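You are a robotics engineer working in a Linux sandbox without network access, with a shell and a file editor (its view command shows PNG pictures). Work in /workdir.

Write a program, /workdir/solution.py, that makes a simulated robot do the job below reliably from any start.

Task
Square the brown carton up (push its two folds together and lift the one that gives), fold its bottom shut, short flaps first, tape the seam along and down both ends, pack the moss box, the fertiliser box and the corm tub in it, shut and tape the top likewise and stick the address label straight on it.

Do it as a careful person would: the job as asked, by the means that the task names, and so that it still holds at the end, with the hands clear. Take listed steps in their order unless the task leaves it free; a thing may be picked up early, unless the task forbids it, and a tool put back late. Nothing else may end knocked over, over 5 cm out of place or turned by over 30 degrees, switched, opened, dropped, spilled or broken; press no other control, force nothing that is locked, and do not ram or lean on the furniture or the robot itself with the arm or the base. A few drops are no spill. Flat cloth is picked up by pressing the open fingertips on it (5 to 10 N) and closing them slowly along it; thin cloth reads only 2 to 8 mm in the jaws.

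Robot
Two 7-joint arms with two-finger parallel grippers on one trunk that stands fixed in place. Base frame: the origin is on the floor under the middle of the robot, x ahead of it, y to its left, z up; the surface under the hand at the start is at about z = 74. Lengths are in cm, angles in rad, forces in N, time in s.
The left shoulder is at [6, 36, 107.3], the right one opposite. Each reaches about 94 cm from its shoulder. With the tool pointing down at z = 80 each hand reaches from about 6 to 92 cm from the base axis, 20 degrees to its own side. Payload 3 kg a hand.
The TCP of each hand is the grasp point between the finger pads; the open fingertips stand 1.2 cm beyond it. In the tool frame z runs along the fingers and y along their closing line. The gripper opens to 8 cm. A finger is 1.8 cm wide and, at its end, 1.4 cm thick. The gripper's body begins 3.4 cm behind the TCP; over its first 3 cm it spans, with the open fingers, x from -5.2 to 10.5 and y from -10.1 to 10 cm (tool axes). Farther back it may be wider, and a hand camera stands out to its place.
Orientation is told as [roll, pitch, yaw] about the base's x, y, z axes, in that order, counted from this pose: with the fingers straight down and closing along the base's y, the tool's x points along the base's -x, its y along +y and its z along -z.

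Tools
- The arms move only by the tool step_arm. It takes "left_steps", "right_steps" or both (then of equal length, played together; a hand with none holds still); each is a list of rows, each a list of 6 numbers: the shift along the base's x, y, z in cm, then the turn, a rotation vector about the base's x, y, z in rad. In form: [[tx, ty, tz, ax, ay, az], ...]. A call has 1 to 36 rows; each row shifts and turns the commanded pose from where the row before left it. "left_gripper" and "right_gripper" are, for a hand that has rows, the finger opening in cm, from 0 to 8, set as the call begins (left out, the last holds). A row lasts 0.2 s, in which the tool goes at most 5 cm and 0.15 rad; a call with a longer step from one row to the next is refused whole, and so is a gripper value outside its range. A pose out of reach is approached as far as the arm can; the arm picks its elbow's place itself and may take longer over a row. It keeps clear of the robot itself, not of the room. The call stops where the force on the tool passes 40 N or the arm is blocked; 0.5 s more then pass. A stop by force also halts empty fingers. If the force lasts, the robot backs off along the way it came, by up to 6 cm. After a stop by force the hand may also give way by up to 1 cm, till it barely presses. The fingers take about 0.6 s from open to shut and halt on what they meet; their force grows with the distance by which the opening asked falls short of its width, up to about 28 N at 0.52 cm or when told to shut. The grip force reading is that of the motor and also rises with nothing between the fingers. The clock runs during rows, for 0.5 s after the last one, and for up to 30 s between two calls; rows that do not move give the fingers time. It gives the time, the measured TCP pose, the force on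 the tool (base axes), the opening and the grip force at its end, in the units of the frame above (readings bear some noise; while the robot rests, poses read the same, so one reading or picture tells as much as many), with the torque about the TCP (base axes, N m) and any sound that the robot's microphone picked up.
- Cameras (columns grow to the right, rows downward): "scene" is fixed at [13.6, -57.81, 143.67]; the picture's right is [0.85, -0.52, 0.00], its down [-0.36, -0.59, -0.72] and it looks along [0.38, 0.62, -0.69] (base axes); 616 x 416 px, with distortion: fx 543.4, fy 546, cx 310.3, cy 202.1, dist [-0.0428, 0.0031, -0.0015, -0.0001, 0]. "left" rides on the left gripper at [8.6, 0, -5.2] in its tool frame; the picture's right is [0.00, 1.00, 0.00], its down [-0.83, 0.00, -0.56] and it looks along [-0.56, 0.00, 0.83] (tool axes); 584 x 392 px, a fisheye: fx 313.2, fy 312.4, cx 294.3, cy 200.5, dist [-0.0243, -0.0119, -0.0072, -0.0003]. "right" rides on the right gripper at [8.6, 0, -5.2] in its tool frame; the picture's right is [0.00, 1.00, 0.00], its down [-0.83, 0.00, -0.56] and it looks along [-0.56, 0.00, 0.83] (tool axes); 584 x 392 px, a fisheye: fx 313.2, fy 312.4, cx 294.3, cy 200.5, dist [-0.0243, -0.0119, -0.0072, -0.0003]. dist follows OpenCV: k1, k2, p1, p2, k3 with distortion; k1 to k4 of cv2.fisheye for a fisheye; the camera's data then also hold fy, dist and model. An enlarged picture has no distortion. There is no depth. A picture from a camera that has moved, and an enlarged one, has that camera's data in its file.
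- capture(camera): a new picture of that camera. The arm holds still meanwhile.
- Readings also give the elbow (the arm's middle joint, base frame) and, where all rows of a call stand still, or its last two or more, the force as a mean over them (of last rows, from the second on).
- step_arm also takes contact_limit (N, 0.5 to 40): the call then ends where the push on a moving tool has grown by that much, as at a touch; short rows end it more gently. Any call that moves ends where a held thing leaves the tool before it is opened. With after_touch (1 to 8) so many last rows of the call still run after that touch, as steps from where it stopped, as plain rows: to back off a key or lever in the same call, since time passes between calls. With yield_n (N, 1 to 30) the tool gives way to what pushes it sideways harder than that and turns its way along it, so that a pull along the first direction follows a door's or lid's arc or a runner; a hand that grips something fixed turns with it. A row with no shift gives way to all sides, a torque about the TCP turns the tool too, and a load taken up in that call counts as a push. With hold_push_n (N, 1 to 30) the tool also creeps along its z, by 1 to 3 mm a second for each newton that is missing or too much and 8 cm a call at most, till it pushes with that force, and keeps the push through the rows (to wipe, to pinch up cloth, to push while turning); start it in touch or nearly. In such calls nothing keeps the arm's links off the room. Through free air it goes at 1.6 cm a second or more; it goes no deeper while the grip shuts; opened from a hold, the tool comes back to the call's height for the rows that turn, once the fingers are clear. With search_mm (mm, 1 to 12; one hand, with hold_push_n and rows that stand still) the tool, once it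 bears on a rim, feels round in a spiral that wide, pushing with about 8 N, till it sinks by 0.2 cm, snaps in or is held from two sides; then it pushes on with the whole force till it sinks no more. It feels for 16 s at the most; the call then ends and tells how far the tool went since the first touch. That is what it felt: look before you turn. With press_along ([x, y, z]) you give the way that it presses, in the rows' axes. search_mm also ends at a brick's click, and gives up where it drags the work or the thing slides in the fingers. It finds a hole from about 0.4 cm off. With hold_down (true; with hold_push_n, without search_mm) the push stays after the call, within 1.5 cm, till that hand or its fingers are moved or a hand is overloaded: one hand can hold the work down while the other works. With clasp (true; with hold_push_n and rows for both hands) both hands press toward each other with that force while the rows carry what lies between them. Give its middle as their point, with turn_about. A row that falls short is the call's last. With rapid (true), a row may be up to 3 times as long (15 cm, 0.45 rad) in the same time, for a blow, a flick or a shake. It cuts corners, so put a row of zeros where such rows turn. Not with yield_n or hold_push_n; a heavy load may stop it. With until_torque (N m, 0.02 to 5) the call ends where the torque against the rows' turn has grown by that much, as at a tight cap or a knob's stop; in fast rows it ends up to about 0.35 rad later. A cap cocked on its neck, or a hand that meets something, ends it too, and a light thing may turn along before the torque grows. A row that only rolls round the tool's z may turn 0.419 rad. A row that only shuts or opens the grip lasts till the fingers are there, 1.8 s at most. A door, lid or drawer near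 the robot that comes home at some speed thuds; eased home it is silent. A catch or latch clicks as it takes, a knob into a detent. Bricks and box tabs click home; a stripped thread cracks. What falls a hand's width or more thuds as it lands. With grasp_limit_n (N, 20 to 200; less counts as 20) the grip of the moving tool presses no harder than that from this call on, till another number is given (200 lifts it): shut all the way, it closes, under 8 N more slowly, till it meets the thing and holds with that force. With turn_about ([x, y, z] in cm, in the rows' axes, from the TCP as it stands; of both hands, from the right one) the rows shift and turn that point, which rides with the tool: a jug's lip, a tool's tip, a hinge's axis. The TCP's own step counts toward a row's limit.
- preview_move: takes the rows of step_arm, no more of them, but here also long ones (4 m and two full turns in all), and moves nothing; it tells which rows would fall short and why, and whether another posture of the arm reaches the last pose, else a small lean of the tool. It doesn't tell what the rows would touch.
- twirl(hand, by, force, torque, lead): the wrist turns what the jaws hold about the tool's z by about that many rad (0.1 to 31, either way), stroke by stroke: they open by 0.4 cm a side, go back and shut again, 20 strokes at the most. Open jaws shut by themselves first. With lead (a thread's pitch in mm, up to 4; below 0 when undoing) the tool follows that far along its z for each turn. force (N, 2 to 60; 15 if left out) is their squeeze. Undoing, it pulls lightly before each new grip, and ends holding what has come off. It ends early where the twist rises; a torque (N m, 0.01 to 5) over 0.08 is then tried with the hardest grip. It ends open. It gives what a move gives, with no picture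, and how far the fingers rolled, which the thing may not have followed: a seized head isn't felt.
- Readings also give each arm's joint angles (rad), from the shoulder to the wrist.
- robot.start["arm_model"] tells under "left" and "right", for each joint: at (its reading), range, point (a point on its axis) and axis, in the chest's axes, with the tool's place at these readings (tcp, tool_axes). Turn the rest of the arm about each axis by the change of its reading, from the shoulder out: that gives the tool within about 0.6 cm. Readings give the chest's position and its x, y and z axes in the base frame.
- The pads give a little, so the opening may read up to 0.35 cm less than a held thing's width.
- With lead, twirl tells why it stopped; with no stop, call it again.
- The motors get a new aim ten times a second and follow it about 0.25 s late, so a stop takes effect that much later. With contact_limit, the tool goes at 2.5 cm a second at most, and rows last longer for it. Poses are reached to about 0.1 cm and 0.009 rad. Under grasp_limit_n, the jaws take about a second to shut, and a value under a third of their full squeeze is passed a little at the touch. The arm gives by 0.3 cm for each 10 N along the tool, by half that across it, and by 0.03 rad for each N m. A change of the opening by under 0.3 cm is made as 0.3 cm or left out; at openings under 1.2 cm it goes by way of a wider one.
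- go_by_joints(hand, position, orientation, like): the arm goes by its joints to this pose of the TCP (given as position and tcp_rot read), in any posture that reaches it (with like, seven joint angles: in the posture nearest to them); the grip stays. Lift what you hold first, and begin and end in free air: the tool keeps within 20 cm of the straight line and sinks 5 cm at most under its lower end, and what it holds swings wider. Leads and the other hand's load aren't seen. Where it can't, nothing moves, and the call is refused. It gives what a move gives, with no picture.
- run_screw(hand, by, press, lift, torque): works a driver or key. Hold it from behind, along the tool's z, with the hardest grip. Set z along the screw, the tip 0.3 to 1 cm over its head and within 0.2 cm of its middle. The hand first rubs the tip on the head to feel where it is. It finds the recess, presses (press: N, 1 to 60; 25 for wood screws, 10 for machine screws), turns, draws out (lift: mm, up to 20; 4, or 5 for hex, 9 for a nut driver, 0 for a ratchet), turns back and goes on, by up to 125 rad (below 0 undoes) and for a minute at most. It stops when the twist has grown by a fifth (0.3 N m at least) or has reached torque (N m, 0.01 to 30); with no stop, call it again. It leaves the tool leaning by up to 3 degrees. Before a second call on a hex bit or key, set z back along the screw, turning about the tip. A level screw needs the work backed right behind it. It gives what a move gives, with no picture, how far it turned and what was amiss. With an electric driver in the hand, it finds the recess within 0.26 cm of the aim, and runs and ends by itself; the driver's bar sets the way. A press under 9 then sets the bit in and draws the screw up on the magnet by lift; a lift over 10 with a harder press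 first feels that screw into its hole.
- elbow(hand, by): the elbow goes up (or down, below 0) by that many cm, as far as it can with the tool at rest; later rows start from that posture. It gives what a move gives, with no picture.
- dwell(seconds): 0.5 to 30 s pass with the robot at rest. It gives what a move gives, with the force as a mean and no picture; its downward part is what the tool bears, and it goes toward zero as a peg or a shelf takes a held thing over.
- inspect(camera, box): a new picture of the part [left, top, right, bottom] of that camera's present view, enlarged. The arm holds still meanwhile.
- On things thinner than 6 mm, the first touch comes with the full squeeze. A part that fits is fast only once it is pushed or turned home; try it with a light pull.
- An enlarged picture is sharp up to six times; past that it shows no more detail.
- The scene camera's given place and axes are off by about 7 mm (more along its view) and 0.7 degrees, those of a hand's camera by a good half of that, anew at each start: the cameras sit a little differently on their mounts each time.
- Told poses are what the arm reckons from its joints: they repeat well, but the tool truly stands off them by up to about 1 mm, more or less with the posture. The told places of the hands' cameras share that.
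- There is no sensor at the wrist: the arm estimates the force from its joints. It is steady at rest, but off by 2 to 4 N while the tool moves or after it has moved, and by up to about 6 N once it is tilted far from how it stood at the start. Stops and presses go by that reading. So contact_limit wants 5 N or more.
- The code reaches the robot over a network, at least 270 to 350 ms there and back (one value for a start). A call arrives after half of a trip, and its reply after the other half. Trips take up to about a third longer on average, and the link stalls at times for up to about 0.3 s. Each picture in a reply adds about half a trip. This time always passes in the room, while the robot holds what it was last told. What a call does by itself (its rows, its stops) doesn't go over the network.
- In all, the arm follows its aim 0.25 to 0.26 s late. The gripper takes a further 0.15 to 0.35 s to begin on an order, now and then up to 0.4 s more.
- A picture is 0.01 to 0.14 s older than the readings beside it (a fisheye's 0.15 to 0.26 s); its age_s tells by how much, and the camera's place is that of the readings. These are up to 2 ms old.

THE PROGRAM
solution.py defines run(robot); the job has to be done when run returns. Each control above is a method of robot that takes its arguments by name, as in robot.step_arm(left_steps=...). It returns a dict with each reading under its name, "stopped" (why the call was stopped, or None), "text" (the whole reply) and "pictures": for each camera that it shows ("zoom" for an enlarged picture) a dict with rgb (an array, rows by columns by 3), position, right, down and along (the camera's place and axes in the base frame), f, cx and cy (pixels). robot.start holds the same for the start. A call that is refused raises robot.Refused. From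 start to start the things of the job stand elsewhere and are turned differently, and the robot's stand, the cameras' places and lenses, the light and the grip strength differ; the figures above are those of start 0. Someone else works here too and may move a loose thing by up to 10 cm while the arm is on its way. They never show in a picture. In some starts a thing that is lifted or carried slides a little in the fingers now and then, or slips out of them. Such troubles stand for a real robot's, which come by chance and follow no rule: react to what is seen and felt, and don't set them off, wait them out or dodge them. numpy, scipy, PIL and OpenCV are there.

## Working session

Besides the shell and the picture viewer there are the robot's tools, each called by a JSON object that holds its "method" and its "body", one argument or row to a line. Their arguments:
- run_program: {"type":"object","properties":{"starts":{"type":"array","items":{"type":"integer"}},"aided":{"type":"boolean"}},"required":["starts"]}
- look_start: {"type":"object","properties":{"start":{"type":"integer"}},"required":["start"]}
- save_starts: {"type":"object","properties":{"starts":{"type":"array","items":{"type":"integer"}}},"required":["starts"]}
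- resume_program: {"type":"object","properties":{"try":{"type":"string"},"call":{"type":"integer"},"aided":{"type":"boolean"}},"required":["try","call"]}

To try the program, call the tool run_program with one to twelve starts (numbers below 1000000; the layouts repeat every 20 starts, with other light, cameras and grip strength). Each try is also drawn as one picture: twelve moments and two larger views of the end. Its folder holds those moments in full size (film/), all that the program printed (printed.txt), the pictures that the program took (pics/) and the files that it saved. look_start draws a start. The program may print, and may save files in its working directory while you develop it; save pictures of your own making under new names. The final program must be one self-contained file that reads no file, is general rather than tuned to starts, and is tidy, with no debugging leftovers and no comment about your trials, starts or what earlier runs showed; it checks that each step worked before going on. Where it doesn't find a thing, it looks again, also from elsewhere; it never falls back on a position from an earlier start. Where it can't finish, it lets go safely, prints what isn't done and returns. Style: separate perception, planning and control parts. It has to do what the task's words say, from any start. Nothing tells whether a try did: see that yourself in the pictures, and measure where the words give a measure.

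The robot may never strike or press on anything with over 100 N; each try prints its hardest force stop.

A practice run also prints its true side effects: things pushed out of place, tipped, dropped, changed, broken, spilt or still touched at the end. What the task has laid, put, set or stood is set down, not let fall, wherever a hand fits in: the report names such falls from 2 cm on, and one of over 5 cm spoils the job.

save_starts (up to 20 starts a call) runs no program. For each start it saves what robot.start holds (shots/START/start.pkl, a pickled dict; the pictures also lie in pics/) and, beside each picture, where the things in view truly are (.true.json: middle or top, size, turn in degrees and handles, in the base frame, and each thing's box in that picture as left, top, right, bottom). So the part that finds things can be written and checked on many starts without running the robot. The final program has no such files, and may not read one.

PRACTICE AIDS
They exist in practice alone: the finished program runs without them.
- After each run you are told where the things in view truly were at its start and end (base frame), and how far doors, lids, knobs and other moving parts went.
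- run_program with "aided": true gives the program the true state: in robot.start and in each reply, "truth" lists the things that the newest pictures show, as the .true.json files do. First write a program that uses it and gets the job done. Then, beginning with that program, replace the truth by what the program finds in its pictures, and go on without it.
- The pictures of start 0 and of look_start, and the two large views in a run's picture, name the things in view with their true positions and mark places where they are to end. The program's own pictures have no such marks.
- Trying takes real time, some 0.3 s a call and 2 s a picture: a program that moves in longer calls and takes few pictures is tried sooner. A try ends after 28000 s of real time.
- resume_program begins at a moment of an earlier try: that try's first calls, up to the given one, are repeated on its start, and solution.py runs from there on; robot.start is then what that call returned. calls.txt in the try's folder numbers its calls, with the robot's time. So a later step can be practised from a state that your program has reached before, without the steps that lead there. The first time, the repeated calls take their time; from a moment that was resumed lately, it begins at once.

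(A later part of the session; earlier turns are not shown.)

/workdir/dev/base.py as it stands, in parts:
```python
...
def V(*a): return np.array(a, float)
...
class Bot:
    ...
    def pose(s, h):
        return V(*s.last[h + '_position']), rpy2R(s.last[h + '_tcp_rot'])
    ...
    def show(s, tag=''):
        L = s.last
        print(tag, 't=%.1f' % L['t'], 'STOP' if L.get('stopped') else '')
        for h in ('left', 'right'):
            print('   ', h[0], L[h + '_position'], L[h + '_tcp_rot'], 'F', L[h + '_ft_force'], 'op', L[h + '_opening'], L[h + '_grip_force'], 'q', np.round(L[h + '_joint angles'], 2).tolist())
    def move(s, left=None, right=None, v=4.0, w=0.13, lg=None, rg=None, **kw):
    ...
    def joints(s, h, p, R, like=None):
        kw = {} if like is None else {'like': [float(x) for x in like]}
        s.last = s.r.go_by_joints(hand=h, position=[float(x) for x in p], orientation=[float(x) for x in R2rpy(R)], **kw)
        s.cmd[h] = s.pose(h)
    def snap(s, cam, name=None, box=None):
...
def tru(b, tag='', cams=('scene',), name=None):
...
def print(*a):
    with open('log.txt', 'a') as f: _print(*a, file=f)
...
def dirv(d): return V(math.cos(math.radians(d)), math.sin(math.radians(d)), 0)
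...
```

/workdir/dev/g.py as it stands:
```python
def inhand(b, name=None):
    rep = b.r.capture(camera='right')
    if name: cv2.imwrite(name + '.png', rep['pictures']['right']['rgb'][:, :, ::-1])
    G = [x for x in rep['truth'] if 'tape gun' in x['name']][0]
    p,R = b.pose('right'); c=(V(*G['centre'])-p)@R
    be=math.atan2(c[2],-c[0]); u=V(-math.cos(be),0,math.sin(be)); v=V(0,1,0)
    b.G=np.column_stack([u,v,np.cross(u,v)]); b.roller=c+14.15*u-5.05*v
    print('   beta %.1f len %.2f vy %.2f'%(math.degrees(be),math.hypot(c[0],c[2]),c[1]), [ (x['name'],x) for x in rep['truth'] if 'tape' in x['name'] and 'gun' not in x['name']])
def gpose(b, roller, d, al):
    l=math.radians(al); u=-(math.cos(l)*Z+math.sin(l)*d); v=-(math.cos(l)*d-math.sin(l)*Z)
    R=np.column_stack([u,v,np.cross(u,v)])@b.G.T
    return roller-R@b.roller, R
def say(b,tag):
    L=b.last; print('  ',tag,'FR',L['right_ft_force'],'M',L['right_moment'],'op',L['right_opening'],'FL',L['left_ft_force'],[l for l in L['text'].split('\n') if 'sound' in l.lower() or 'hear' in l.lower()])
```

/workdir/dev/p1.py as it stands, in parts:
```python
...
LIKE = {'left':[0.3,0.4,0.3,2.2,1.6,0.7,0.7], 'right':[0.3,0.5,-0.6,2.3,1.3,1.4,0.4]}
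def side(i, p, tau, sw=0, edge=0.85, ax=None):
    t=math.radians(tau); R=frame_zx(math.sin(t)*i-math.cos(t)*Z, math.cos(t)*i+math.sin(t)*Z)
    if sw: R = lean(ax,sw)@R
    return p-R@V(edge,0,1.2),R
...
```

{"method": "resume_program", "body": {
  "try": "022_start16",
  "call": 110,
  "aided": true
}}

```text
start 16: the program ran to its end; ended at 264 s after 28 calls; force stops 0; side effects: carton back bottom is still touched; carton front bottom is still touched; cp gun is still touched; picture: runs/026_start16/film.png
truly, at the start (base frame, cm): brown carton middle [46.3, -8.7, 74.2], turned -107.0 degrees; moss box middle [50.7, 20.8, 76.0], turned -178.0 degrees; brown carton inside top [42.5, -7.5, 80.8], turned -107.0 degrees; fertiliser box middle [50.4, 8.2, 75.5], turned 41.0 degrees; corm tub middle [40.1, 19.6, 76.6], turned 119.0 degrees; address label middle [63.3, 18.0, 81.5], turned -85.0 degrees; brown carton back top flap middle [50.1, -23.4, 75.0], turned to 0.0 degrees (shut 90.0, open 0.0); brown carton right top flap middle [48.7, -26.6, 74.4], turned to -0.0 degrees (shut 90.0, open 0.0); brown carton back wall middle [42.6, -21.1, 75.0], turned to 178.0 degrees (shut 90.0, open 0.0); label feeder middle [67.2, 18.3, 77.7], turned -85.0 degrees; brown carton front top flap middle [53.9, -11.0, 74.2], turned to 0.0 degrees (shut 90.0, open 0.0); brown carton right wall middle [41.5, -24.5, 74.4], turned to 2.0 degrees (shut 90.0, open 0.0); brown carton left top flap middle [54.5, -7.5, 74.8], turned to 0.0 degrees (shut 90.0, open 0.0); green tape gun middle [51.8, -42.9, 76.9], turned 2.0 degrees; brown carton left wall middle [47.3, -5.3, 74.8], turned to 2.0 degrees (shut 90.0, open 0.0); brown carton back bottom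 flap middle [35.0, -18.8, 75.0], turned to 0.0 degrees (shut 90.0, open 0.0)
truly, at the end (base frame, cm): brown carton middle [45.0, -19.5, 85.1], turned -84.0 degrees; moss box middle [50.7, 20.8, 76.0], turned -178.0 degrees; brown carton inside top [51.6, -18.9, 89.1], turned -84.0 degrees; fertiliser box middle [56.1, 6.1, 75.5], turned 39.0 degrees; corm tub middle [40.1, 19.6, 76.6], turned 119.0 degrees; address label middle [63.3, 18.0, 81.5], turned -85.0 degrees; brown carton left bottom flap middle [50.9, -12.1, 89.3], turned to 89.9 degrees (shut 90.0, open 0.0); brown carton front bottom flap middle [48.3, -19.2, 89.7], turned to 90.1 degrees (shut 90.0, open 0.0); brown carton back bottom flap middle [55.0, -18.7, 89.7], turned to 90.3 degrees (shut 90.0, open 0.0); brown carton left wall middle [50.6, -8.8, 85.1], turned to 89.2 degrees (shut 90.0, open 0.0); brown carton back wall middle [58.3, -18.3, 85.1], turned to 90.8 degrees (shut 90.0, open 0.0); brown carton right bottom flap middle [52.4, -25.8, 89.3], turned to 89.9 degrees (shut 90.0, open 0.0); green tape gun middle [52.7, -31.1, 105.5], turned -87.0 degrees; brown carton front top flap middle [45.0, -19.5, 77.3], turned to 0.5 degrees (shut 90.0, open 0.0); brown carton right wall middle [52.7, -29.1, 85.1], turned to 89.2 degrees (shut 90.0, open 0.0); brown carton right top flap middle [52.7, -29.1, 77.7], turned to -0.0 degrees (shut 90.0, open 0.0)
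truly, parts that move: brown carton back top flap turns from 90 (shut) to 0 (open) degrees: 0 at the start, 0 to 1.8 on the way, 1.4 at the end; brown carton right top flap turns from 90 (shut) to 0 (open) degrees: -0 at the start, -0 to -0 on the way, -0 at the end; brown carton back wall turns from 90 (shut) to 0 (open) degrees: 178 at the start, 90.8 to 178 on the way, 90.8 at the end; brown carton front top flap turns from 90 (shut) to 0 (open) degrees: 0 at the start, -0.1 to 0.5 on the way, 0.5 at the end; brown carton right wall turns from 90 (shut) to 0 (open) degrees: 2 at the start, 2 to 89.2 on the way, 89.2 at the end; brown carton left top flap turns from 90 (shut) to 0 (open) degrees: 0 at the start, 0 to 0 on the way, 0 at the end; brown carton left wall turns from 90 (shut) to 0 (open) degrees: 2 at the start, 2 to 89.2 on the way, 89.2 at the end; brown carton back bottom flap turns from 90 (shut) to 0 (open) degrees: 0 at the start, 0 to 90.3 on the way, 90.3 at the end
```

```bash
cd /workdir; ./lg; ./pv 3 0.8 wall top stop
```

```text
 t=222.8 
    l [51.12, -12.73, 103.41] [0.002, 0.786, 1.672] F [-0.3, -1.2, 0.0] op 7.03 0.0 q [0.96, 0.22, -0.18, 2.04, 1.2, 0.54, 1.5]
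    r [52.44, -44.32, 113.8] [0.0, -0.004, 0.035] F [2.0, -0.5, -4.0] op 2.19 23.3 q [-0.09, -0.28, -0.08, 2.2, -0.02, 1.22, -0.2]
   beta 73.9 len 13.23 vy 1.69 []
 t=230.2 
    l [51.12, -12.74, 103.4] [0.001, 0.785, 1.681] F [-0.7, 0.6, -0.6] op 7.03 0.1 q [0.96, 0.22, -0.18, 2.04, 1.2, 0.53, 1.51]
    r [47.36, -44.3, 121.81] [-0.004, -0.003, -3.107] F [0.1, -0.1, -3.9] op 2.21 23.4 q [0.37, -0.49, -0.45, 2.13, -0.2, 1.46, -3.18]
 t=232.1 
    l [51.11, -12.75, 103.41] [0.001, 0.785, 1.681] F [-0.3, 1.0, -1.2] op 7.03 0.0 q [0.96, 0.22, -0.18, 2.04, 1.2, 0.53, 1.51]
    r [53.46, -37.29, 119.41] [0.005, 0.272, -3.04] F [1.3, -0.7, -3.5] op 2.21 22.7 q [0.44, -0.48, -0.4, 2.27, -0.2, 1.04, -3.11]
   held FR [0.6, 0.3, -4.6] M [0.0, 0.02, -0.09] op 2.19 FL [0.4, -1.1, 10.8] []
## held C[45.0, -19.6, 85.1] y-84.0 t90 BBF=89.3 BTF=1.4 BW=90.9 FBF=89.4 LBF=89.6 LW=89.1 RBF=89.6 RW=89.1  FL [0.4, -1.1, 10.8] FR [0.6, 0.3, -4.6]
   m [ 51.65 -18.95  85.1 ] e [ 0.1  -0.99  0.  ] t [-0. -0. -1.]
   beta 74.4 len 13.20 vy 1.76 []
 t=242.1 
    l [51.09, -12.92, 91.36] [0.0, 0.792, 1.679] F [0.8, -0.8, 11.1] op 4.98 0.1 q [0.94, 0.44, -0.15, 2.0, 1.56, 0.5, 1.14]
    r [53.11, -35.14, 113.34] [0.003, 0.279, -3.033] F [0.6, 0.3, -2.5] op 2.21 23.5 q [0.44, -0.46, -0.39, 2.42, -0.21, 0.87, -3.07]
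   s-12 FR [1.8, -0.3, -3.7] M [0.19, 0.15, -0.12] op 2.19 FL [0.6, -0.9, 11.2] []
   s-11.6 FR [1.1, -2.7, -4.8] M [0.52, 0.15, -0.11] op 2.19 FL [0.6, -0.8, 11.1] []
   s-11.3 FR [0.5, -2.9, -4.8] M [-0.02, -0.13, -0.12] op 2.21 FL [0.9, -1.0, 10.7] []
   s-11 FR [0.4, -3.7, -4.2] M [-0.29, -0.15, -0.19] op 2.21 FL [0.8, -0.8, 10.7] []
##  C[45.0, -19.6, 85.1] y-84.0 t90 BBF=89.8 BW=90.9 FBF=89.9 LBF=89.6 LW=89.1 RBF=89.6 RW=89.1  FL [0.8, -0.8, 10.7] FR [0.4, -3.7, -4.2]
   z-2 FR [0.9, -1.0, -6.2] M [-0.53, -0.07, -0.24] op 2.21 FL [1.0, -0.8, 10.3] []
   z0 FR [1.1, -1.1, -4.6] M [-0.24, -0.05, -0.07] op 2.21 FL [0.6, -0.8, 10.6] []
   corner FR [0.6, -3.7, -4.2] M [-0.15, -0.2, -0.13] op 2.21 FL [1.1, -1.3, 10.0] []
##  C[45.0, -19.6, 85.1] y-84.0 t90 BBF=90 BW=90.9 FBF=90 LBF=89.7 LW=89.1 RBF=89.7 RW=89.1  FL [1.1, -1.3, 10.0] FR [0.6, -3.7, -4.2]
   top FR [1.6, -5.8, -0.2] M [-0.69, 0.18, 0.0] op 2.62 FL [0.8, -0.6, 10.2] ['heard: rip']
##  C[45.0, -19.6, 85.1] y-84.0 t90 BBF=90.3 BW=90.8 FBF=90.1 LBF=89.9 LW=89.2 RBF=89.9 RW=89.2  FL [0.8, -0.6, 10.2] FR [1.6, -5.8, -0.2]
   beta 74.3 len 12.75 vy 4.51 []
```

View /tmp/a.png

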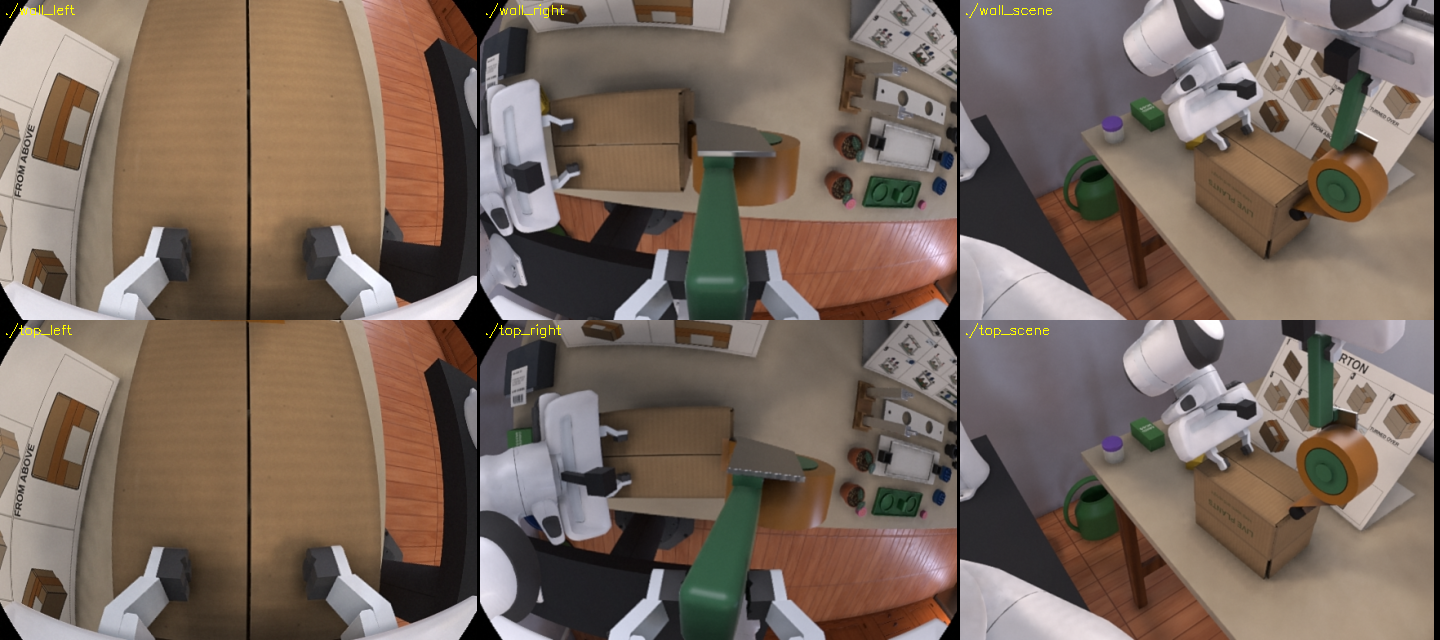

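```bash
cd /workdir/runs/026_start16; python3 - <<'E'
import cv2,numpy as np
a=cv2.imread('top_scene.png')[150:350,340:540]; b=cv2.imread('wall_scene.png')[150:350,340:540]
cv2.imwrite('/tmp/a.png',cv2.resize(np.hstack([b,a]),None,fx=3,fy=3,interpolation=cv2.INTER_CUBIC))
E
cat calls.txt | tail -30
```

```text
109 217.4 s step_arm
110 217.8 s capture
111 222.8 s go_by_joints
112 223.3 s capture
113 230.2 s step_arm
114 232.1 s step_arm
115 233.8 s step_arm
116 236.5 s step_arm
117 238.6 s step_arm
118 239.0 s capture
119 239.6 s capture
120 240.2 s capture
121 242.1 s step_arm
122 244.0 s step_arm
123 245.3 s step_arm
124 246.8 s step_arm
125 248.1 s step_arm
126 248.5 s capture
127 249.0 s capture
128 249.6 s capture
129 251.7 s step_arm
130 253.6 s step_arm
131 256.1 s step_arm
132 256.4 s capture
133 257.0 s capture
134 261.3 s step_arm
135 261.6 s capture
136 262.3 s capture
137 262.9 s capture
138 263.5 s capture
```

View /tmp/a.png

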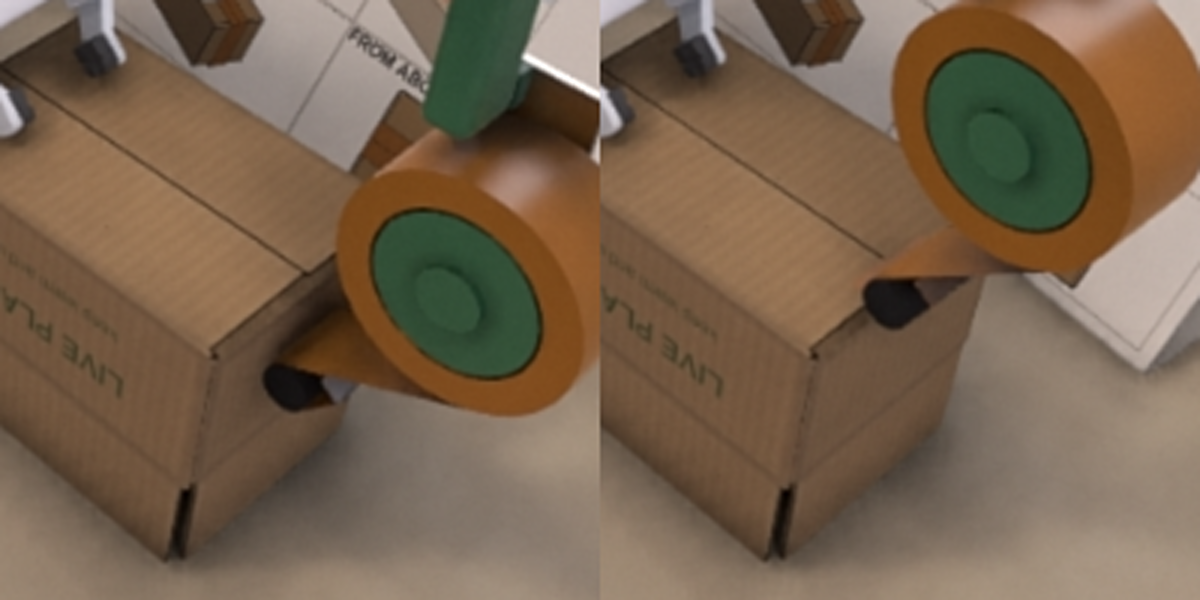

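```bash
cd /workdir; cat > dev/r2.py <<'E'
def run(robot):
    try: main(Bot(robot), robot)
    except Abort: pass
def main(b, robot):
    m=V(51.65,-18.95,85.1); e=dirv(-84); top=m+4.8*Z
    P=lambda s,z,al=-20: gpose(b,top-s*e+z*Z,-e,al)
    inhand(b)
    b.move(right=[P(-14,4),P(-9,3)],v=2); say(b,'air')
    for z in (1.5,1.2,1.0,0.8,0.6):
        b.move(right=P(-9,z),v=0.3); say(b,'z%g'%z)
    for s in (-8,-7,-6,-5,-4,-3):
        b.move(right=P(s,0.6),v=0.3); say(b,'s%g'%s)
    inhand(b); tru(b,'',cams=('right','left','scene'),name='top'); b.snap('scene','z1',[340,150,540,350])
    for z in (1.2,2,3,4,6):
        b.move(right=P(-3,z),v=0.3); say(b,'z%g'%z)
    inhand(b); b.snap('scene','z2',[340,150,540,350])
E
./mk dev/base.py dev/p1.py dev/g.py dev/r2.py
```

```text
(no output)
```

{"method": "resume_program", "body": {
  "try": "026_start16",
  "call": 120,
  "aided": true
}}

```text
start 16: the program ran to its end; ended at 273 s after 25 calls; force stops 0; side effects: carton back bottom is still touched; carton front bottom is still touched; cp gun is still touched; picture: runs/027_start16/film.png
truly, at the start (base frame, cm): brown carton middle [46.3, -8.7, 74.2], turned -107.0 degrees; moss box middle [50.7, 20.8, 76.0], turned -178.0 degrees; brown carton inside top [42.5, -7.5, 80.8], turned -107.0 degrees; fertiliser box middle [50.4, 8.2, 75.5], turned 41.0 degrees; corm tub middle [40.1, 19.6, 76.6], turned 119.0 degrees; address label middle [63.3, 18.0, 81.5], turned -85.0 degrees; brown carton back top flap middle [50.1, -23.4, 75.0], turned to 0.0 degrees (shut 90.0, open 0.0); brown carton right top flap middle [48.7, -26.6, 74.4], turned to -0.0 degrees (shut 90.0, open 0.0); brown carton back wall middle [42.6, -21.1, 75.0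], turned to 178.0 degrees (shut 90.0, open 0.0); label feeder middle [67.2, 18.3, 77.7], turned -85.0 degrees; brown carton front top flap middle [53.9, -11.0, 74.2], turned to 0.0 degrees (shut 90.0, open 0.0); brown carton right wall middle [41.5, -24.5, 74.4], turned to 2.0 degrees (shut 90.0, open 0.0); brown carton left top flap middle [54.5, -7.5, 74.8], turned to 0.0 degrees (shut 90.0, open 0.0); green tape gun middle [51.8, -42.9, 76.9], turned 2.0 degrees; brown carton left wall middle [47.3, -5.3, 74.8], turned to 2.0 degrees (shut 90.0, open 0.0); brown carton back bottom flap middle [35.0, -18.8, 75.0], turned to 0.0 degrees (shut 90.0, open 0.0)
truly, at the end (base frame, cm): brown carton middle [45.0, -19.6, 85.1], turned -84.0 degrees; moss box middle [50.7, 20.8, 76.0], turned -178.0 degrees; brown carton inside top [51.6, -18.9, 89.1], turned -84.0 degrees; fertiliser box middle [56.1, 6.1, 75.5], turned 39.0 degrees; corm tub middle [40.1, 19.6, 76.6], turned 119.0 degrees; address label middle [63.3, 18.0, 81.5], turned -85.0 degrees; brown carton left bottom flap middle [50.9, -12.1, 89.3], turned to 90.0 degrees (shut 90.0, open 0.0); brown carton front bottom flap middle [48.3, -19.2, 89.7], turned to 90.3 degrees (shut 90.0, open 0.0); brown carton back bottom flap middle [55.0, -18.7, 89.7], turned to 90.3 degrees (shut 90.0, open 0.0); brown carton left wall middle [50.6, -8.8, 85.1], turned to 89.1 degrees (shut 90.0, open 0.0); brown carton back wall middle [58.3, -18.4, 85.1], turned to 90.9 degrees (shut 90.0, open 0.0); brown carton right bottom flap middle [52.4, -25.8, 89.3], turned to 90.0 degrees (shut 90.0, open 0.0); green tape gun middle [52.9, -31.6, 107.5], turned 99.0 degrees; brown carton front top flap middle [45.0, -19.6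, 77.3], turned to 0.7 degrees (shut 90.0, open 0.0); brown carton right wall middle [52.7, -29.1, 85.1], turned to 89.1 degrees (shut 90.0, open 0.0); brown carton right top flap middle [52.7, -29.1, 77.7], turned to -0.0 degrees (shut 90.0, open 0.0)
truly, parts that move: brown carton back top flap turns from 90 (shut) to 0 (open) degrees: 0 at the start, 0 to 1.8 on the way, 1 at the end; brown carton right top flap turns from 90 (shut) to 0 (open) degrees: -0 at the start, -0 to -0 on the way, -0 at the end; brown carton back wall turns from 90 (shut) to 0 (open) degrees: 178 at the start, 90.9 to 178 on the way, 90.9 at the end; brown carton front top flap turns from 90 (shut) to 0 (open) degrees: 0 at the start, -0.1 to 0.7 on the way, 0.7 at the end; brown carton right wall turns from 90 (shut) to 0 (open) degrees: 2 at the start, 2 to 89.1 on the way, 89.1 at the end; brown carton left top flap turns from 90 (shut) to 0 (open) degrees: 0 at the start, 0 to 0 on the way, 0 at the end; brown carton left wall turns from 90 (shut) to 0 (open) degrees: 2 at the start, 2 to 89.1 on the way, 89.1 at the end; brown carton back bottom flap turns from 90 (shut) to 0 (open) degrees: 0 at the start, 0 to 90.4 on the way, 90.3 at the end
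```

```bash
cd /workdir; ./lg; ./pv 3 0.9 top z1 z2 stop
```

```text
   beta 74.2 len 13.18 vy 1.74 []
   air FR [0.1, -1.6, -4.6] M [0.11, -0.13, -0.09] op 2.21 FL [0.0, -0.9, 10.9] []
   z1.5 FR [1.4, -1.6, -3.9] M [0.13, 0.21, -0.08] op 2.21 FL [0.4, -1.0, 10.6] []
   z1.2 FR [1.8, -0.5, -1.8] M [-0.01, 0.17, -0.1] op 2.21 FL [0.4, -0.9, 10.7] []
   z1 FR [0.8, -0.6, -0.5] M [0.1, 0.04, -0.14] op 2.21 FL [0.6, -0.9, 10.1] []
   z0.8 FR [1.9, 0.2, 1.7] M [0.35, 0.15, 0.1] op 2.21 FL [0.7, -1.0, 10.1] ['heard: rip']
   z0.6 FR [1.2, -0.6, 3.1] M [0.59, 0.02, 0.02] op 2.21 FL [0.5, -0.8, 10.3] []
   s-8 FR [0.6, -2.0, 2.8] M [0.72, -0.05, -0.03] op 2.21 FL [0.6, -1.1, 10.3] ['heard: rip']
   s-7 FR [1.5, -2.9, 3.1] M [0.84, -0.04, -0.02] op 2.21 FL [0.6, -0.9, 10.1] ['heard: rip']
   s-6 FR [2.2, -1.9, 1.8] M [0.69, 0.05, 0.01] op 2.21 FL [0.9, -0.9, 9.8] []
   s-5 FR [1.7, -2.1, 2.2] M [0.76, 0.07, -0.08] op 2.21 FL [0.2, -0.8, 10.6] ['heard: rip']
   s-4 FR [1.7, -0.7, 1.5] M [0.48, -0.09, -0.02] op 2.21 FL [0.1, -0.7, 10.6] []
   s-3 FR [1.9, -2.2, 0.9] M [0.66, -0.01, -0.06] op 2.21 FL [0.6, -0.7, 10.1] ['heard: rip']
   beta 74.7 len 13.25 vy 1.65 []
##  C[45.0, -19.6, 85.1] y-84.0 t90 BBF=90.4 BTF=1 BW=90.9 FBF=90.3 LBF=90 LW=89.1 RBF=90 RW=89.1  FL [0.6, -0.7, 10.1] FR [1.9, -2.2, 0.9]
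   z1.2 FR [0.9, 0.4, -4.5] M [-0.1, 0.02, -0.14] op 2.21 FL [0.7, -0.8, 9.9] []
   z2 FR [1.4, 0.4, -7.9] M [0.05, -0.06, -0.09] op 2.21 FL [0.3, -0.6, 10.3] []
   z3 FR [1.4, -0.1, -4.4] M [-0.06, 0.0, -0.05] op 2.21 FL [0.4, -0.5, 10.2] []
   z4 FR [0.9, -0.1, -5.5] M [0.01, -0.09, -0.11] op 2.21 FL [0.3, -0.5, 10.4] []
   z6 FR [1.7, 0.2, -5.1] M [-0.15, 0.08, -0.08] op 2.21 FL [0.4, -0.4, 10.3] []
   beta 74.7 len 13.22 vy 1.80 []
```

View /tmp/a.png

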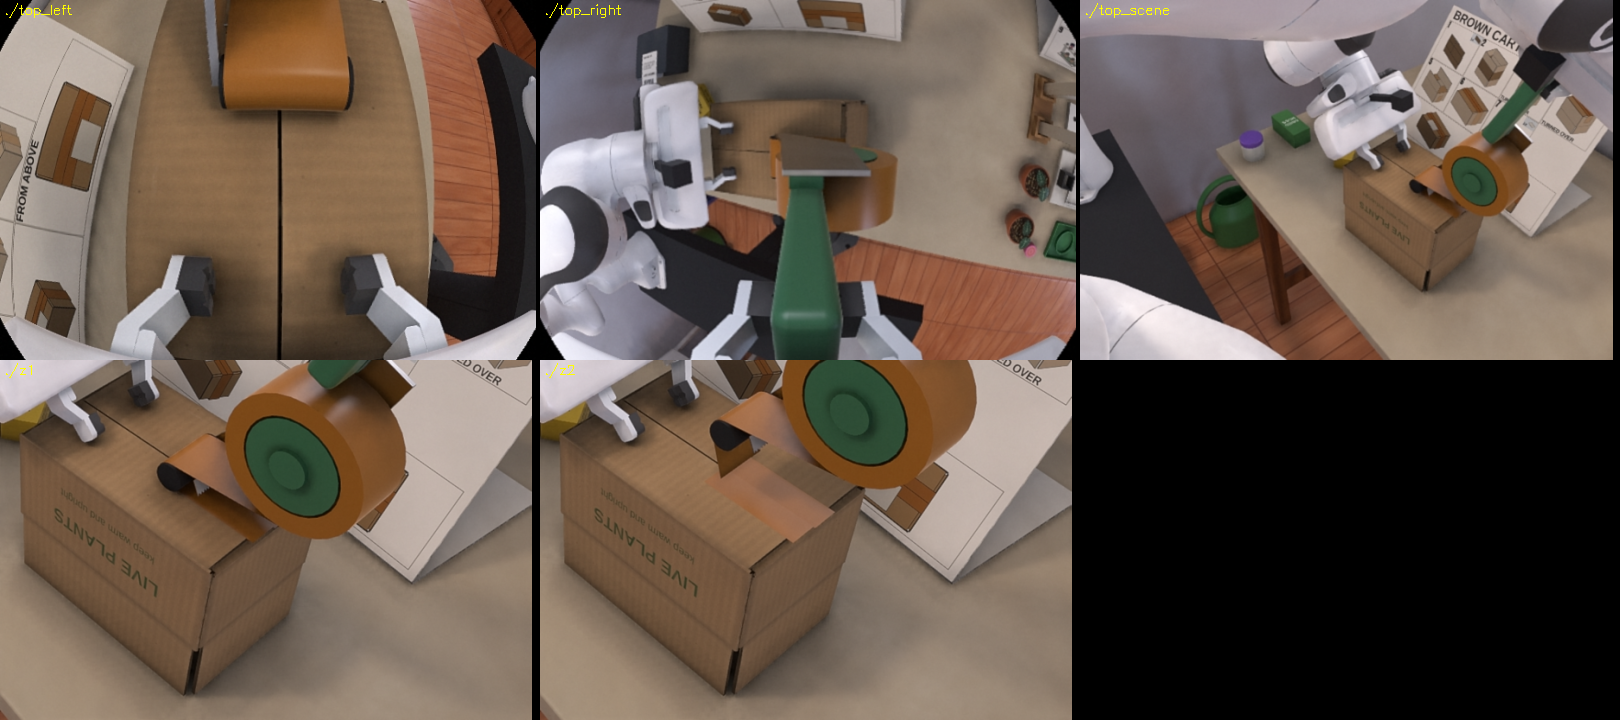

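```bash
cd /workdir
cat > dev/r2.py <<'E'
def run(robot):
    try: main(Bot(robot), robot)
    except Abort: pass
def main(b, robot):
    m=V(51.65,-18.95,85.1); e=dirv(-84); top=m+4.8*Z
    P=lambda s,z,al=18: gpose(b,top-s*e+z*Z,-e,al)
    inhand(b)
    b.move(right=[P(-15,2),P(-13,-5)],v=2); say(b,'air')
    def defl():
        p,R=b.pose('right'); c=b.cmd['right']; d=p+R@b.roller-(c[0]+c[1]@b.roller); print('      arm defl %.2f %.2f'%(d@e,d[2]))
    defl()
    z=-6
    for pen in (0,0.4,0.8,1.2,1.6,2.0,2.4):
        b.move(right=[P(-11.58+pen,-5),P(-11.58+pen,-3.5)],v=0.4); say(b,'pen%g'%pen); defl(); inhand(b)
        if 'rip' in b.last['text']: break
        b.move(right=[P(-11.58+pen,-5)],v=0.4); say(b,'   back')
        if 'rip' in b.last['text']: break
    tru(b,'',cams=('right','scene'),name='top')
    b.move(right=[P(-11.58+pen,-1)],v=0.4); say(b,'up'); b.move(right=[P(-15,2)],v=0.4); say(b,'off')
    b.snap('scene','z2',[340,150,540,350])
E
./mk dev/base.py dev/p1.py dev/g.py dev/r2.py
```

```text
(no output)
```

{"method": "resume_program", "body": {
  "try": "026_start16",
  "call": 120,
  "aided": true
}}

```text
start 16: the program ran to its end; ended at 254 s after 9 calls; force stops 0; side effects: carton back bottom is still touched; carton front bottom is still touched; cp gun is still touched; picture: runs/028_start16/film.png
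truly, at the start (base frame, cm): brown carton middle [46.3, -8.7, 74.2], turned -107.0 degrees; moss box middle [50.7, 20.8, 76.0], turned -178.0 degrees; brown carton inside top [42.5, -7.5, 80.8], turned -107.0 degrees; fertiliser box middle [50.4, 8.2, 75.5], turned 41.0 degrees; corm tub middle [40.1, 19.6, 76.6], turned 119.0 degrees; address label middle [63.3, 18.0, 81.5], turned -85.0 degrees; brown carton back top flap middle [50.1, -23.4, 75.0], turned to 0.0 degrees (shut 90.0, open 0.0); brown carton right top flap middle [48.7, -26.6, 74.4], turned to -0.0 degrees (shut 90.0, open 0.0); brown carton back wall middle [42.6, -21.1, 75.0], turned to 178.0 degrees (shut 90.0, open 0.0); label feeder middle [67.2, 18.3, 77.7], turned -85.0 degrees; brown carton front top flap middle [53.9, -11.0, 74.2], turned to 0.0 degrees (shut 90.0, open 0.0); brown carton right wall middle [41.5, -24.5, 74.4], turned to 2.0 degrees (shut 90.0, open 0.0); brown carton left top flap middle [54.5, -7.5, 74.8], turned to 0.0 degrees (shut 90.0, open 0.0); green tape gun middle [51.8, -42.9, 76.9], turned 2.0 degrees; brown carton left wall middle [47.3, -5.3, 74.8], turned to 2.0 degrees (shut 90.0, open 0.0); brown carton back bottom flap middle [35.0, -18.8, 75.0], turned to 0.0 degrees (shut 90.0, open 0.0)
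truly, at the end (base frame, cm): brown carton middle [45.0, -19.6, 85.1], turned -84.0 degrees; moss box middle [50.7, 20.8, 76.0], turned -178.0 degrees; brown carton inside top [51.6, -18.9, 89.1], turned -84.0 degrees; fertiliser box middle [56.1, 6.1, 75.5], turned 39.0 degrees; corm tub middle [40.1, 19.6, 76.6], turned 119.0 degrees; address label middle [63.3, 18.0, 81.5], turned -85.0 degrees; brown carton left bottom flap middle [50.9, -12.1, 89.3], turned to 89.7 degrees (shut 90.0, open 0.0); brown carton front bottom flap middle [48.3, -19.2, 89.7], turned to 90.0 degrees (shut 90.0, open 0.0); brown carton back bottom flap middle [55.0, -18.7, 89.7], turned to 90.0 degrees (shut 90.0, open 0.0); brown carton left wall middle [50.6, -8.8, 85.1], turned to 89.1 degrees (shut 90.0, open 0.0); brown carton back wall middle [58.3, -18.4, 85.1], turned to 90.9 degrees (shut 90.0, open 0.0); brown carton right bottom flap middle [52.4, -25.8, 89.3], turned to 89.7 degrees (shut 90.0, open 0.0); green tape gun middle [53.2, -34.2, 107.0], turned -88.0 degrees; brown carton front top flap middle [45.0, -19.6, 77.3], turned to 0.6 degrees (shut 90.0, open 0.0); brown carton right wall middle [52.7, -29.1, 85.1], turned to 89.1 degrees (shut 90.0, open 0.0); brown carton right top flap middle [52.7, -29.1, 77.7], turned to -0.0 degrees (shut 90.0, open 0.0)
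truly, parts that move: brown carton back top flap turns from 90 (shut) to 0 (open) degrees: 0 at the start, 0 to 0 on the way, 0 at the end; brown carton right top flap turns from 90 (shut) to 0 (open) degrees: -0 at the start, -0 to -0 on the way, -0 at the end; brown carton back wall turns from 90 (shut) to 0 (open) degrees: 178 at the start, 90.9 to 178 on the way, 90.9 at the end; brown carton front top flap turns from 90 (shut) to 0 (open) degrees: 0 at the start, 0 to 0.7 on the way, 0.6 at the end; brown carton right wall turns from 90 (shut) to 0 (open) degrees: 2 at the start, 2 to 89.1 on the way, 89.1 at the end; brown carton left top flap turns from 90 (shut) to 0 (open) degrees: 0 at the start, 0 to 0 on the way, 0 at the end; brown carton left wall turns from 90 (shut) to 0 (open) degrees: 2 at the start, 2 to 89.1 on the way, 89.1 at the end; brown carton back bottom flap turns from 90 (shut) to 0 (open) degrees: 0 at the start, 0 to 90 on the way, 90 at the end
```

```bash
cd /workdir; ./lg; ./pv 3 0.9 top z2 stop
```

```text
   beta 74.3 len 13.20 vy 1.73 []
   air FR [1.7, 0.3, -3.8] M [0.39, 0.19, -0.15] op 2.21 FL [1.1, -1.4, 10.0] []
      arm defl -0.20 -0.00
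   pen0 FR [-1.2, -1.2, -5.0] M [0.36, -0.13, 0.0] op 2.21 FL [0.6, -0.7, 10.6] []
      arm defl -0.00 0.01
   beta 74.7 len 13.24 vy 1.74 []
##  C[45.0, -19.6, 85.1] y-84.0 t90 BBF=90 BW=90.9 FBF=90 LBF=89.7 LW=89.1 RBF=89.7 RW=89.1  FL [0.6, -0.7, 10.6] FR [-1.2, -1.2, -5.0]
   up FR [0.5, -1.1, -5.9] M [0.37, -0.13, -0.11] op 2.21 FL [0.6, -0.8, 10.8] []
   off FR [0.0, 0.7, -5.8] M [0.23, -0.08, -0.05] op 2.21 FL [0.5, -0.7, 10.9] []
```

View /tmp/a.png

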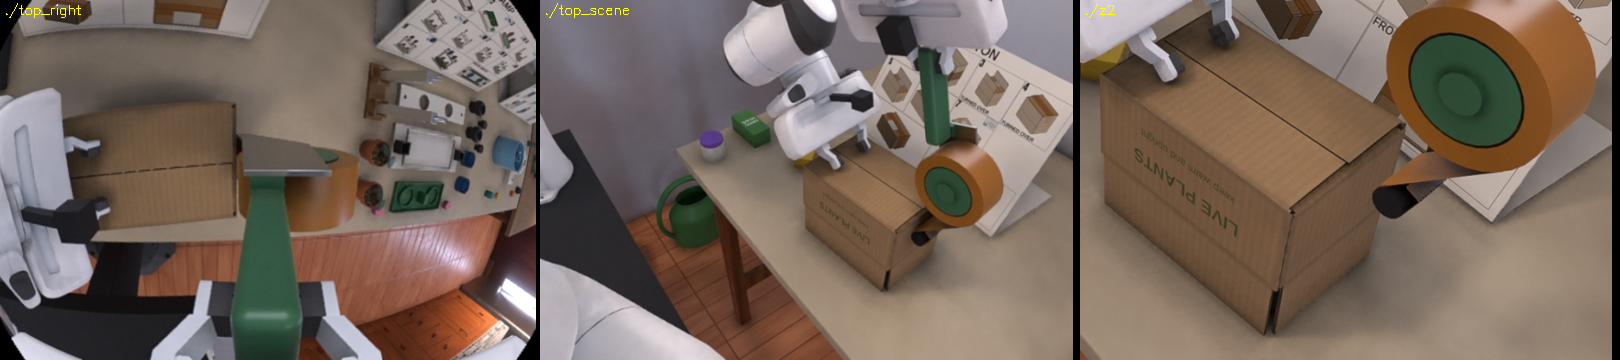

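```bash
cd /workdir; sed -i "s/'rip' in b/'heard: rip' in b/" dev/r2.py; ./mk dev/base.py dev/p1.py dev/g.py dev/r2.py
```

```text
(no output)
```

{"method": "resume_program", "body": {
  "try": "026_start16",
  "call": 120,
  "aided": true
}}

```text
start 16: the program ran to its end; ended at 270 s after 20 calls; force stops 0; side effects: carton back bottom is still touched; carton front bottom is still touched; cp gun is still touched; picture: runs/029_start16/film.png
truly, at the start (base frame, cm): brown carton middle [46.3, -8.7, 74.2], turned -107.0 degrees; moss box middle [50.7, 20.8, 76.0], turned -178.0 degrees; brown carton inside top [42.5, -7.5, 80.8], turned -107.0 degrees; fertiliser box middle [50.4, 8.2, 75.5], turned 41.0 degrees; corm tub middle [40.1, 19.6, 76.6], turned 119.0 degrees; address label middle [63.3, 18.0, 81.5], turned -85.0 degrees; brown carton back top flap middle [50.1, -23.4, 75.0], turned to 0.0 degrees (shut 90.0, open 0.0); brown carton right top flap middle [48.7, -26.6, 74.4], turned to -0.0 degrees (shut 90.0, open 0.0); brown carton back wall middle [42.6, -21.1, 75.0], turned to 178.0 degrees (shut 90.0, open 0.0); label feeder middle [67.2, 18.3, 77.7], turned -85.0 degrees; brown carton front top flap middle [53.9, -11.0, 74.2], turned to 0.0 degrees (shut 90.0, open 0.0); brown carton right wall middle [41.5, -24.5, 74.4], turned to 2.0 degrees (shut 90.0, open 0.0); brown carton left top flap middle [54.5, -7.5, 74.8], turned to 0.0 degrees (shut 90.0, open 0.0); green tape gun middle [51.8, -42.9, 76.9], turned 2.0 degrees; brown carton left wall middle [47.3, -5.3, 74.8], turned to 2.0 degrees (shut 90.0, open 0.0); brown carton back bottom flap middle [35.0, -18.8, 75.0], turned to 0.0 degrees (shut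 90.0, open 0.0)
truly, at the end (base frame, cm): brown carton middle [45.0, -19.5, 85.1], turned -84.0 degrees; moss box middle [50.7, 20.8, 76.0], turned -178.0 degrees; brown carton inside top [51.7, -18.8, 89.1], turned -84.0 degrees; fertiliser box middle [56.1, 6.1, 75.5], turned 39.0 degrees; corm tub middle [40.1, 19.6, 76.6], turned 119.0 degrees; address label middle [63.3, 18.0, 81.5], turned -85.0 degrees; brown carton left bottom flap middle [50.9, -12.1, 89.3], turned to 89.7 degrees (shut 90.0, open 0.0); brown carton front bottom flap middle [48.3, -19.2, 89.7], turned to 90.0 degrees (shut 90.0, open 0.0); brown carton back bottom flap middle [55.0, -18.7, 89.7], turned to 90.0 degrees (shut 90.0, open 0.0); brown carton left wall middle [50.6, -8.8, 85.1], turned to 89.1 degrees (shut 90.0, open 0.0); brown carton back wall middle [58.3, -18.3, 85.1], turned to 90.9 degrees (shut 90.0, open 0.0); brown carton right bottom flap middle [52.5, -25.7, 89.3], turned to 89.7 degrees (shut 90.0, open 0.0); green tape gun middle [52.8, -29.5, 101.1], turned -86.0 degrees; brown carton front top flap middle [45.1, -19.5, 77.3], turned to 0.6 degrees (shut 90.0, open 0.0); brown carton back top flap middle [58.3, -18.3, 77.3], turned to 1.1 degrees (shut 90.0, open 0.0); brown carton right wall middle [52.8, -29.0, 85.1], turned to 89.1 degrees (shut 90.0, open 0.0)
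truly, parts that move: brown carton back top flap turns from 90 (shut) to 0 (open) degrees: 0 at the start, 0 to 1.1 on the way, 1.1 at the end; brown carton right top flap turns from 90 (shut) to 0 (open) degrees: -0 at the start, -0 to -0 on the way, -0 at the end; brown carton back wall turns from 90 (shut) to 0 (open) degrees: 178 at the start, 90.9 to 178 on the way, 90.9 at the end; brown carton front top flap turns from 90 (shut) to 0 (open) degrees: 0 at the start, 0 to 0.7 on the way, 0.6 at the end; brown carton right wall turns from 90 (shut) to 0 (open) degrees: 2 at the start, 2 to 89.1 on the way, 89.1 at the end; brown carton left top flap turns from 90 (shut) to 0 (open) degrees: 0 at the start, 0 to 0 on the way, 0 at the end; brown carton left wall turns from 90 (shut) to 0 (open) degrees: 2 at the start, 2 to 89.1 on the way, 89.1 at the end; brown carton back bottom flap turns from 90 (shut) to 0 (open) degrees: 0 at the start, 0 to 90 on the way, 90 at the end
```

```bash
cd /workdir; ./lg; ./pv 3 0.9 top z2 stop
```

```text
   beta 74.3 len 13.20 vy 1.73 []
   air FR [1.8, -0.7, -3.7] M [0.46, 0.15, -0.09] op 2.21 FL [0.9, -0.7, 10.2] []
      arm defl -0.25 -0.04
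   pen0 FR [-0.9, -1.3, -5.5] M [0.42, -0.11, -0.04] op 2.21 FL [0.4, -0.9, 10.6] []
      arm defl 0.01 0.02
   beta 74.7 len 13.25 vy 1.73 []
      back FR [0.4, -1.4, -1.9] M [0.21, -0.01, 0.06] op 2.21 FL [0.6, -0.6, 10.6] []
   pen0.4 FR [1.1, -2.2, -5.3] M [-0.02, -0.09, -0.14] op 2.19 FL [0.6, -0.6, 10.6] []
      arm defl 0.27 0.12
   beta 74.6 len 13.23 vy 1.85 []
      back FR [0.6, -3.2, -3.0] M [-0.32, -0.19, -0.13] op 2.21 FL [0.4, -0.4, 10.7] []
   pen0.8 FR [1.8, -2.5, -6.4] M [-0.29, 0.03, -0.24] op 2.21 FL [0.1, 0.0, 10.4] []
      arm defl 0.50 0.06
   beta 74.6 len 13.23 vy 1.93 []
      back FR [1.4, -3.8, -2.0] M [-0.46, -0.13, -0.28] op 2.21 FL [0.2, -0.3, 10.2] []
   pen1.2 FR [1.0, -3.6, -7.0] M [-0.31, -0.14, -0.04] op 2.23 FL [0.0, 0.1, 10.3] []
      arm defl 0.52 0.13
   beta 74.8 len 13.18 vy 2.22 []
      back FR [1.6, -4.7, 0.3] M [-0.4, -0.02, -0.07] op 2.25 FL [0.4, -0.7, 10.0] []
   pen1.6 FR [1.1, -3.7, -6.1] M [-0.1, -0.17, -0.26] op 2.28 FL [-0.2, 0.0, 10.2] []
      arm defl 0.57 0.17
   beta 74.5 len 13.13 vy 2.44 []
      back FR [2.2, -3.9, -0.9] M [-0.45, -0.08, -0.19] op 2.29 FL [0.0, -0.1, 9.8] []
   pen2 FR [0.9, -3.1, -5.2] M [-0.18, -0.17, -0.25] op 2.33 FL [-0.4, -0.2, 10.2] []
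      arm defl 0.52 0.23
   beta 74.9 len 13.11 vy 2.79 []
SHORT right 1.04 0.031 t: 269.7
left_position: [51.1, -12.84, 91.33]
left_tcp_rot: [0.0, 0.791, 1.681]
left_ft_force: [-0.1, 0.1, 9.9]
left_moment: [-0.12, 0.06, 0.23]
left_opening: 4.99
left_grip_force: 0.1
left_joint angles: [0.941, 0.442, -0.147, 2.0, 1.557, 0.494, 1.14]
left_elbow: [19.31, 19.8, 132.42]
right_position
 t=269.7 
    l [51.1, -12.84, 91.33] [0.0, 0.791, 1.681] F [-0.1, 0.1, 9.9] op 4.99 0.1 q [0.94, 0.44, -0.15, 2.0, 1.56, 0.49, 1.14]
    r [51.99, -22.5, 112.52] [0.356, 0.257, -2.949] F [1.2, -4.0, -1.2] op 2.33 23.3 q [0.45, -0.33, -0.04, 2.34, -0.5, 1.01, -2.63]Traceback (most recent call last):
  File "/workdir/dev/tile.py", line 14, in <module>
    cv2.imwrite(out,np.vstack([np.hstack(T[i:i+cols]) for i in range(0,len(T),cols)]))
                    ~~~~~~~~~^^^^^^^^^^^^^^^^^^^^^^^^^^^^^^^^^^^^^^^^^^^^^^^^^^^^^^^^
    return _nx.concatenate(arrs, 0, dtype=dtype, casting=casting)
           ~~~~~~~~~~~~~~~^^^^^^^^^^^^^^^^^^^^^^^^^^^^^^^^^^^^^^^
ValueError: need at least one array to concatenate
```

View /tmp/a.png

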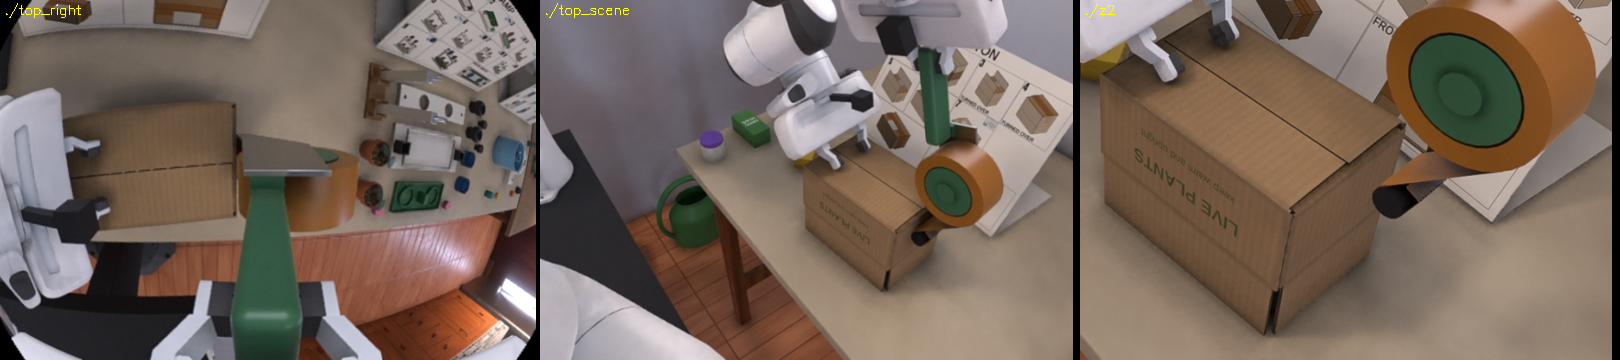

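```bash
cd /workdir
cat > dev/r2.py <<'E'
def run(robot):
    try: main(Bot(robot), robot)
    except Abort: pass
def main(b, robot):
    m=V(51.65,-18.95,85.1); e=dirv(-84); top=m+4.8*Z
    P=lambda s,z,al=0: gpose(b,top+s*e+z*Z,e,al)
    L=lambda z,s=-8.5: side(e,top+s*e+z*Z,48,edge=-0.85)
    b.joints('left',*L(12),like=LIKE['left'])
    b.move(left=[L(8),L(5)],lg=5,v=2); b.move(left=L(0.5),v=0.5); b.move(left=L(-0.5),v=0.2); say(b,'held')
    inhand(b)
    p,R=b.cmd['right']; b.move(right=[(p+10*Z,R),P(14,6,10),P(6,3,10)],v=2); say(b,'air'); inhand(b)
    for z in (1.6,1.3,1.2,1.15,1.1,1.05,1.0,0.95,0.9,0.8):
        b.move(right=[P(6,z,10),P(6.5,z,10)],v=0.15); say(b,'z%g'%z)
        if 'heard: rip' in b.last['text']: break
        b.move(right=[P(6,z,10)],v=0.15)
        if 'heard: rip' in b.last['text']: print('back rip'); break
    b.move(right=[P(6.5,1.25,10),P(9,1.25,10)],v=0.3); say(b,'light')
    b.move(right=[P(9,4,10)],v=0.5); say(b,'lift'); b.snap('scene','z1',[340,150,540,350])
    b.move(right=[P(15,4,10)],v=0.5); say(b,'out')
    b.move(right=[P(15,1.2,30),P(15,-1,45)],v=0.5); say(b,'low'); b.snap('scene','z2',[340,150,540,350])
    b.move(right=[P(12.5,-4.5,65)],v=0.5); say(b,'wall'); b.snap('scene','z3',[340,150,540,350]); b.snap('right','r3'); b.show()
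E
./mk dev/base.py dev/p1.py dev/g.py dev/r2.py
```

```text
(no output)
```

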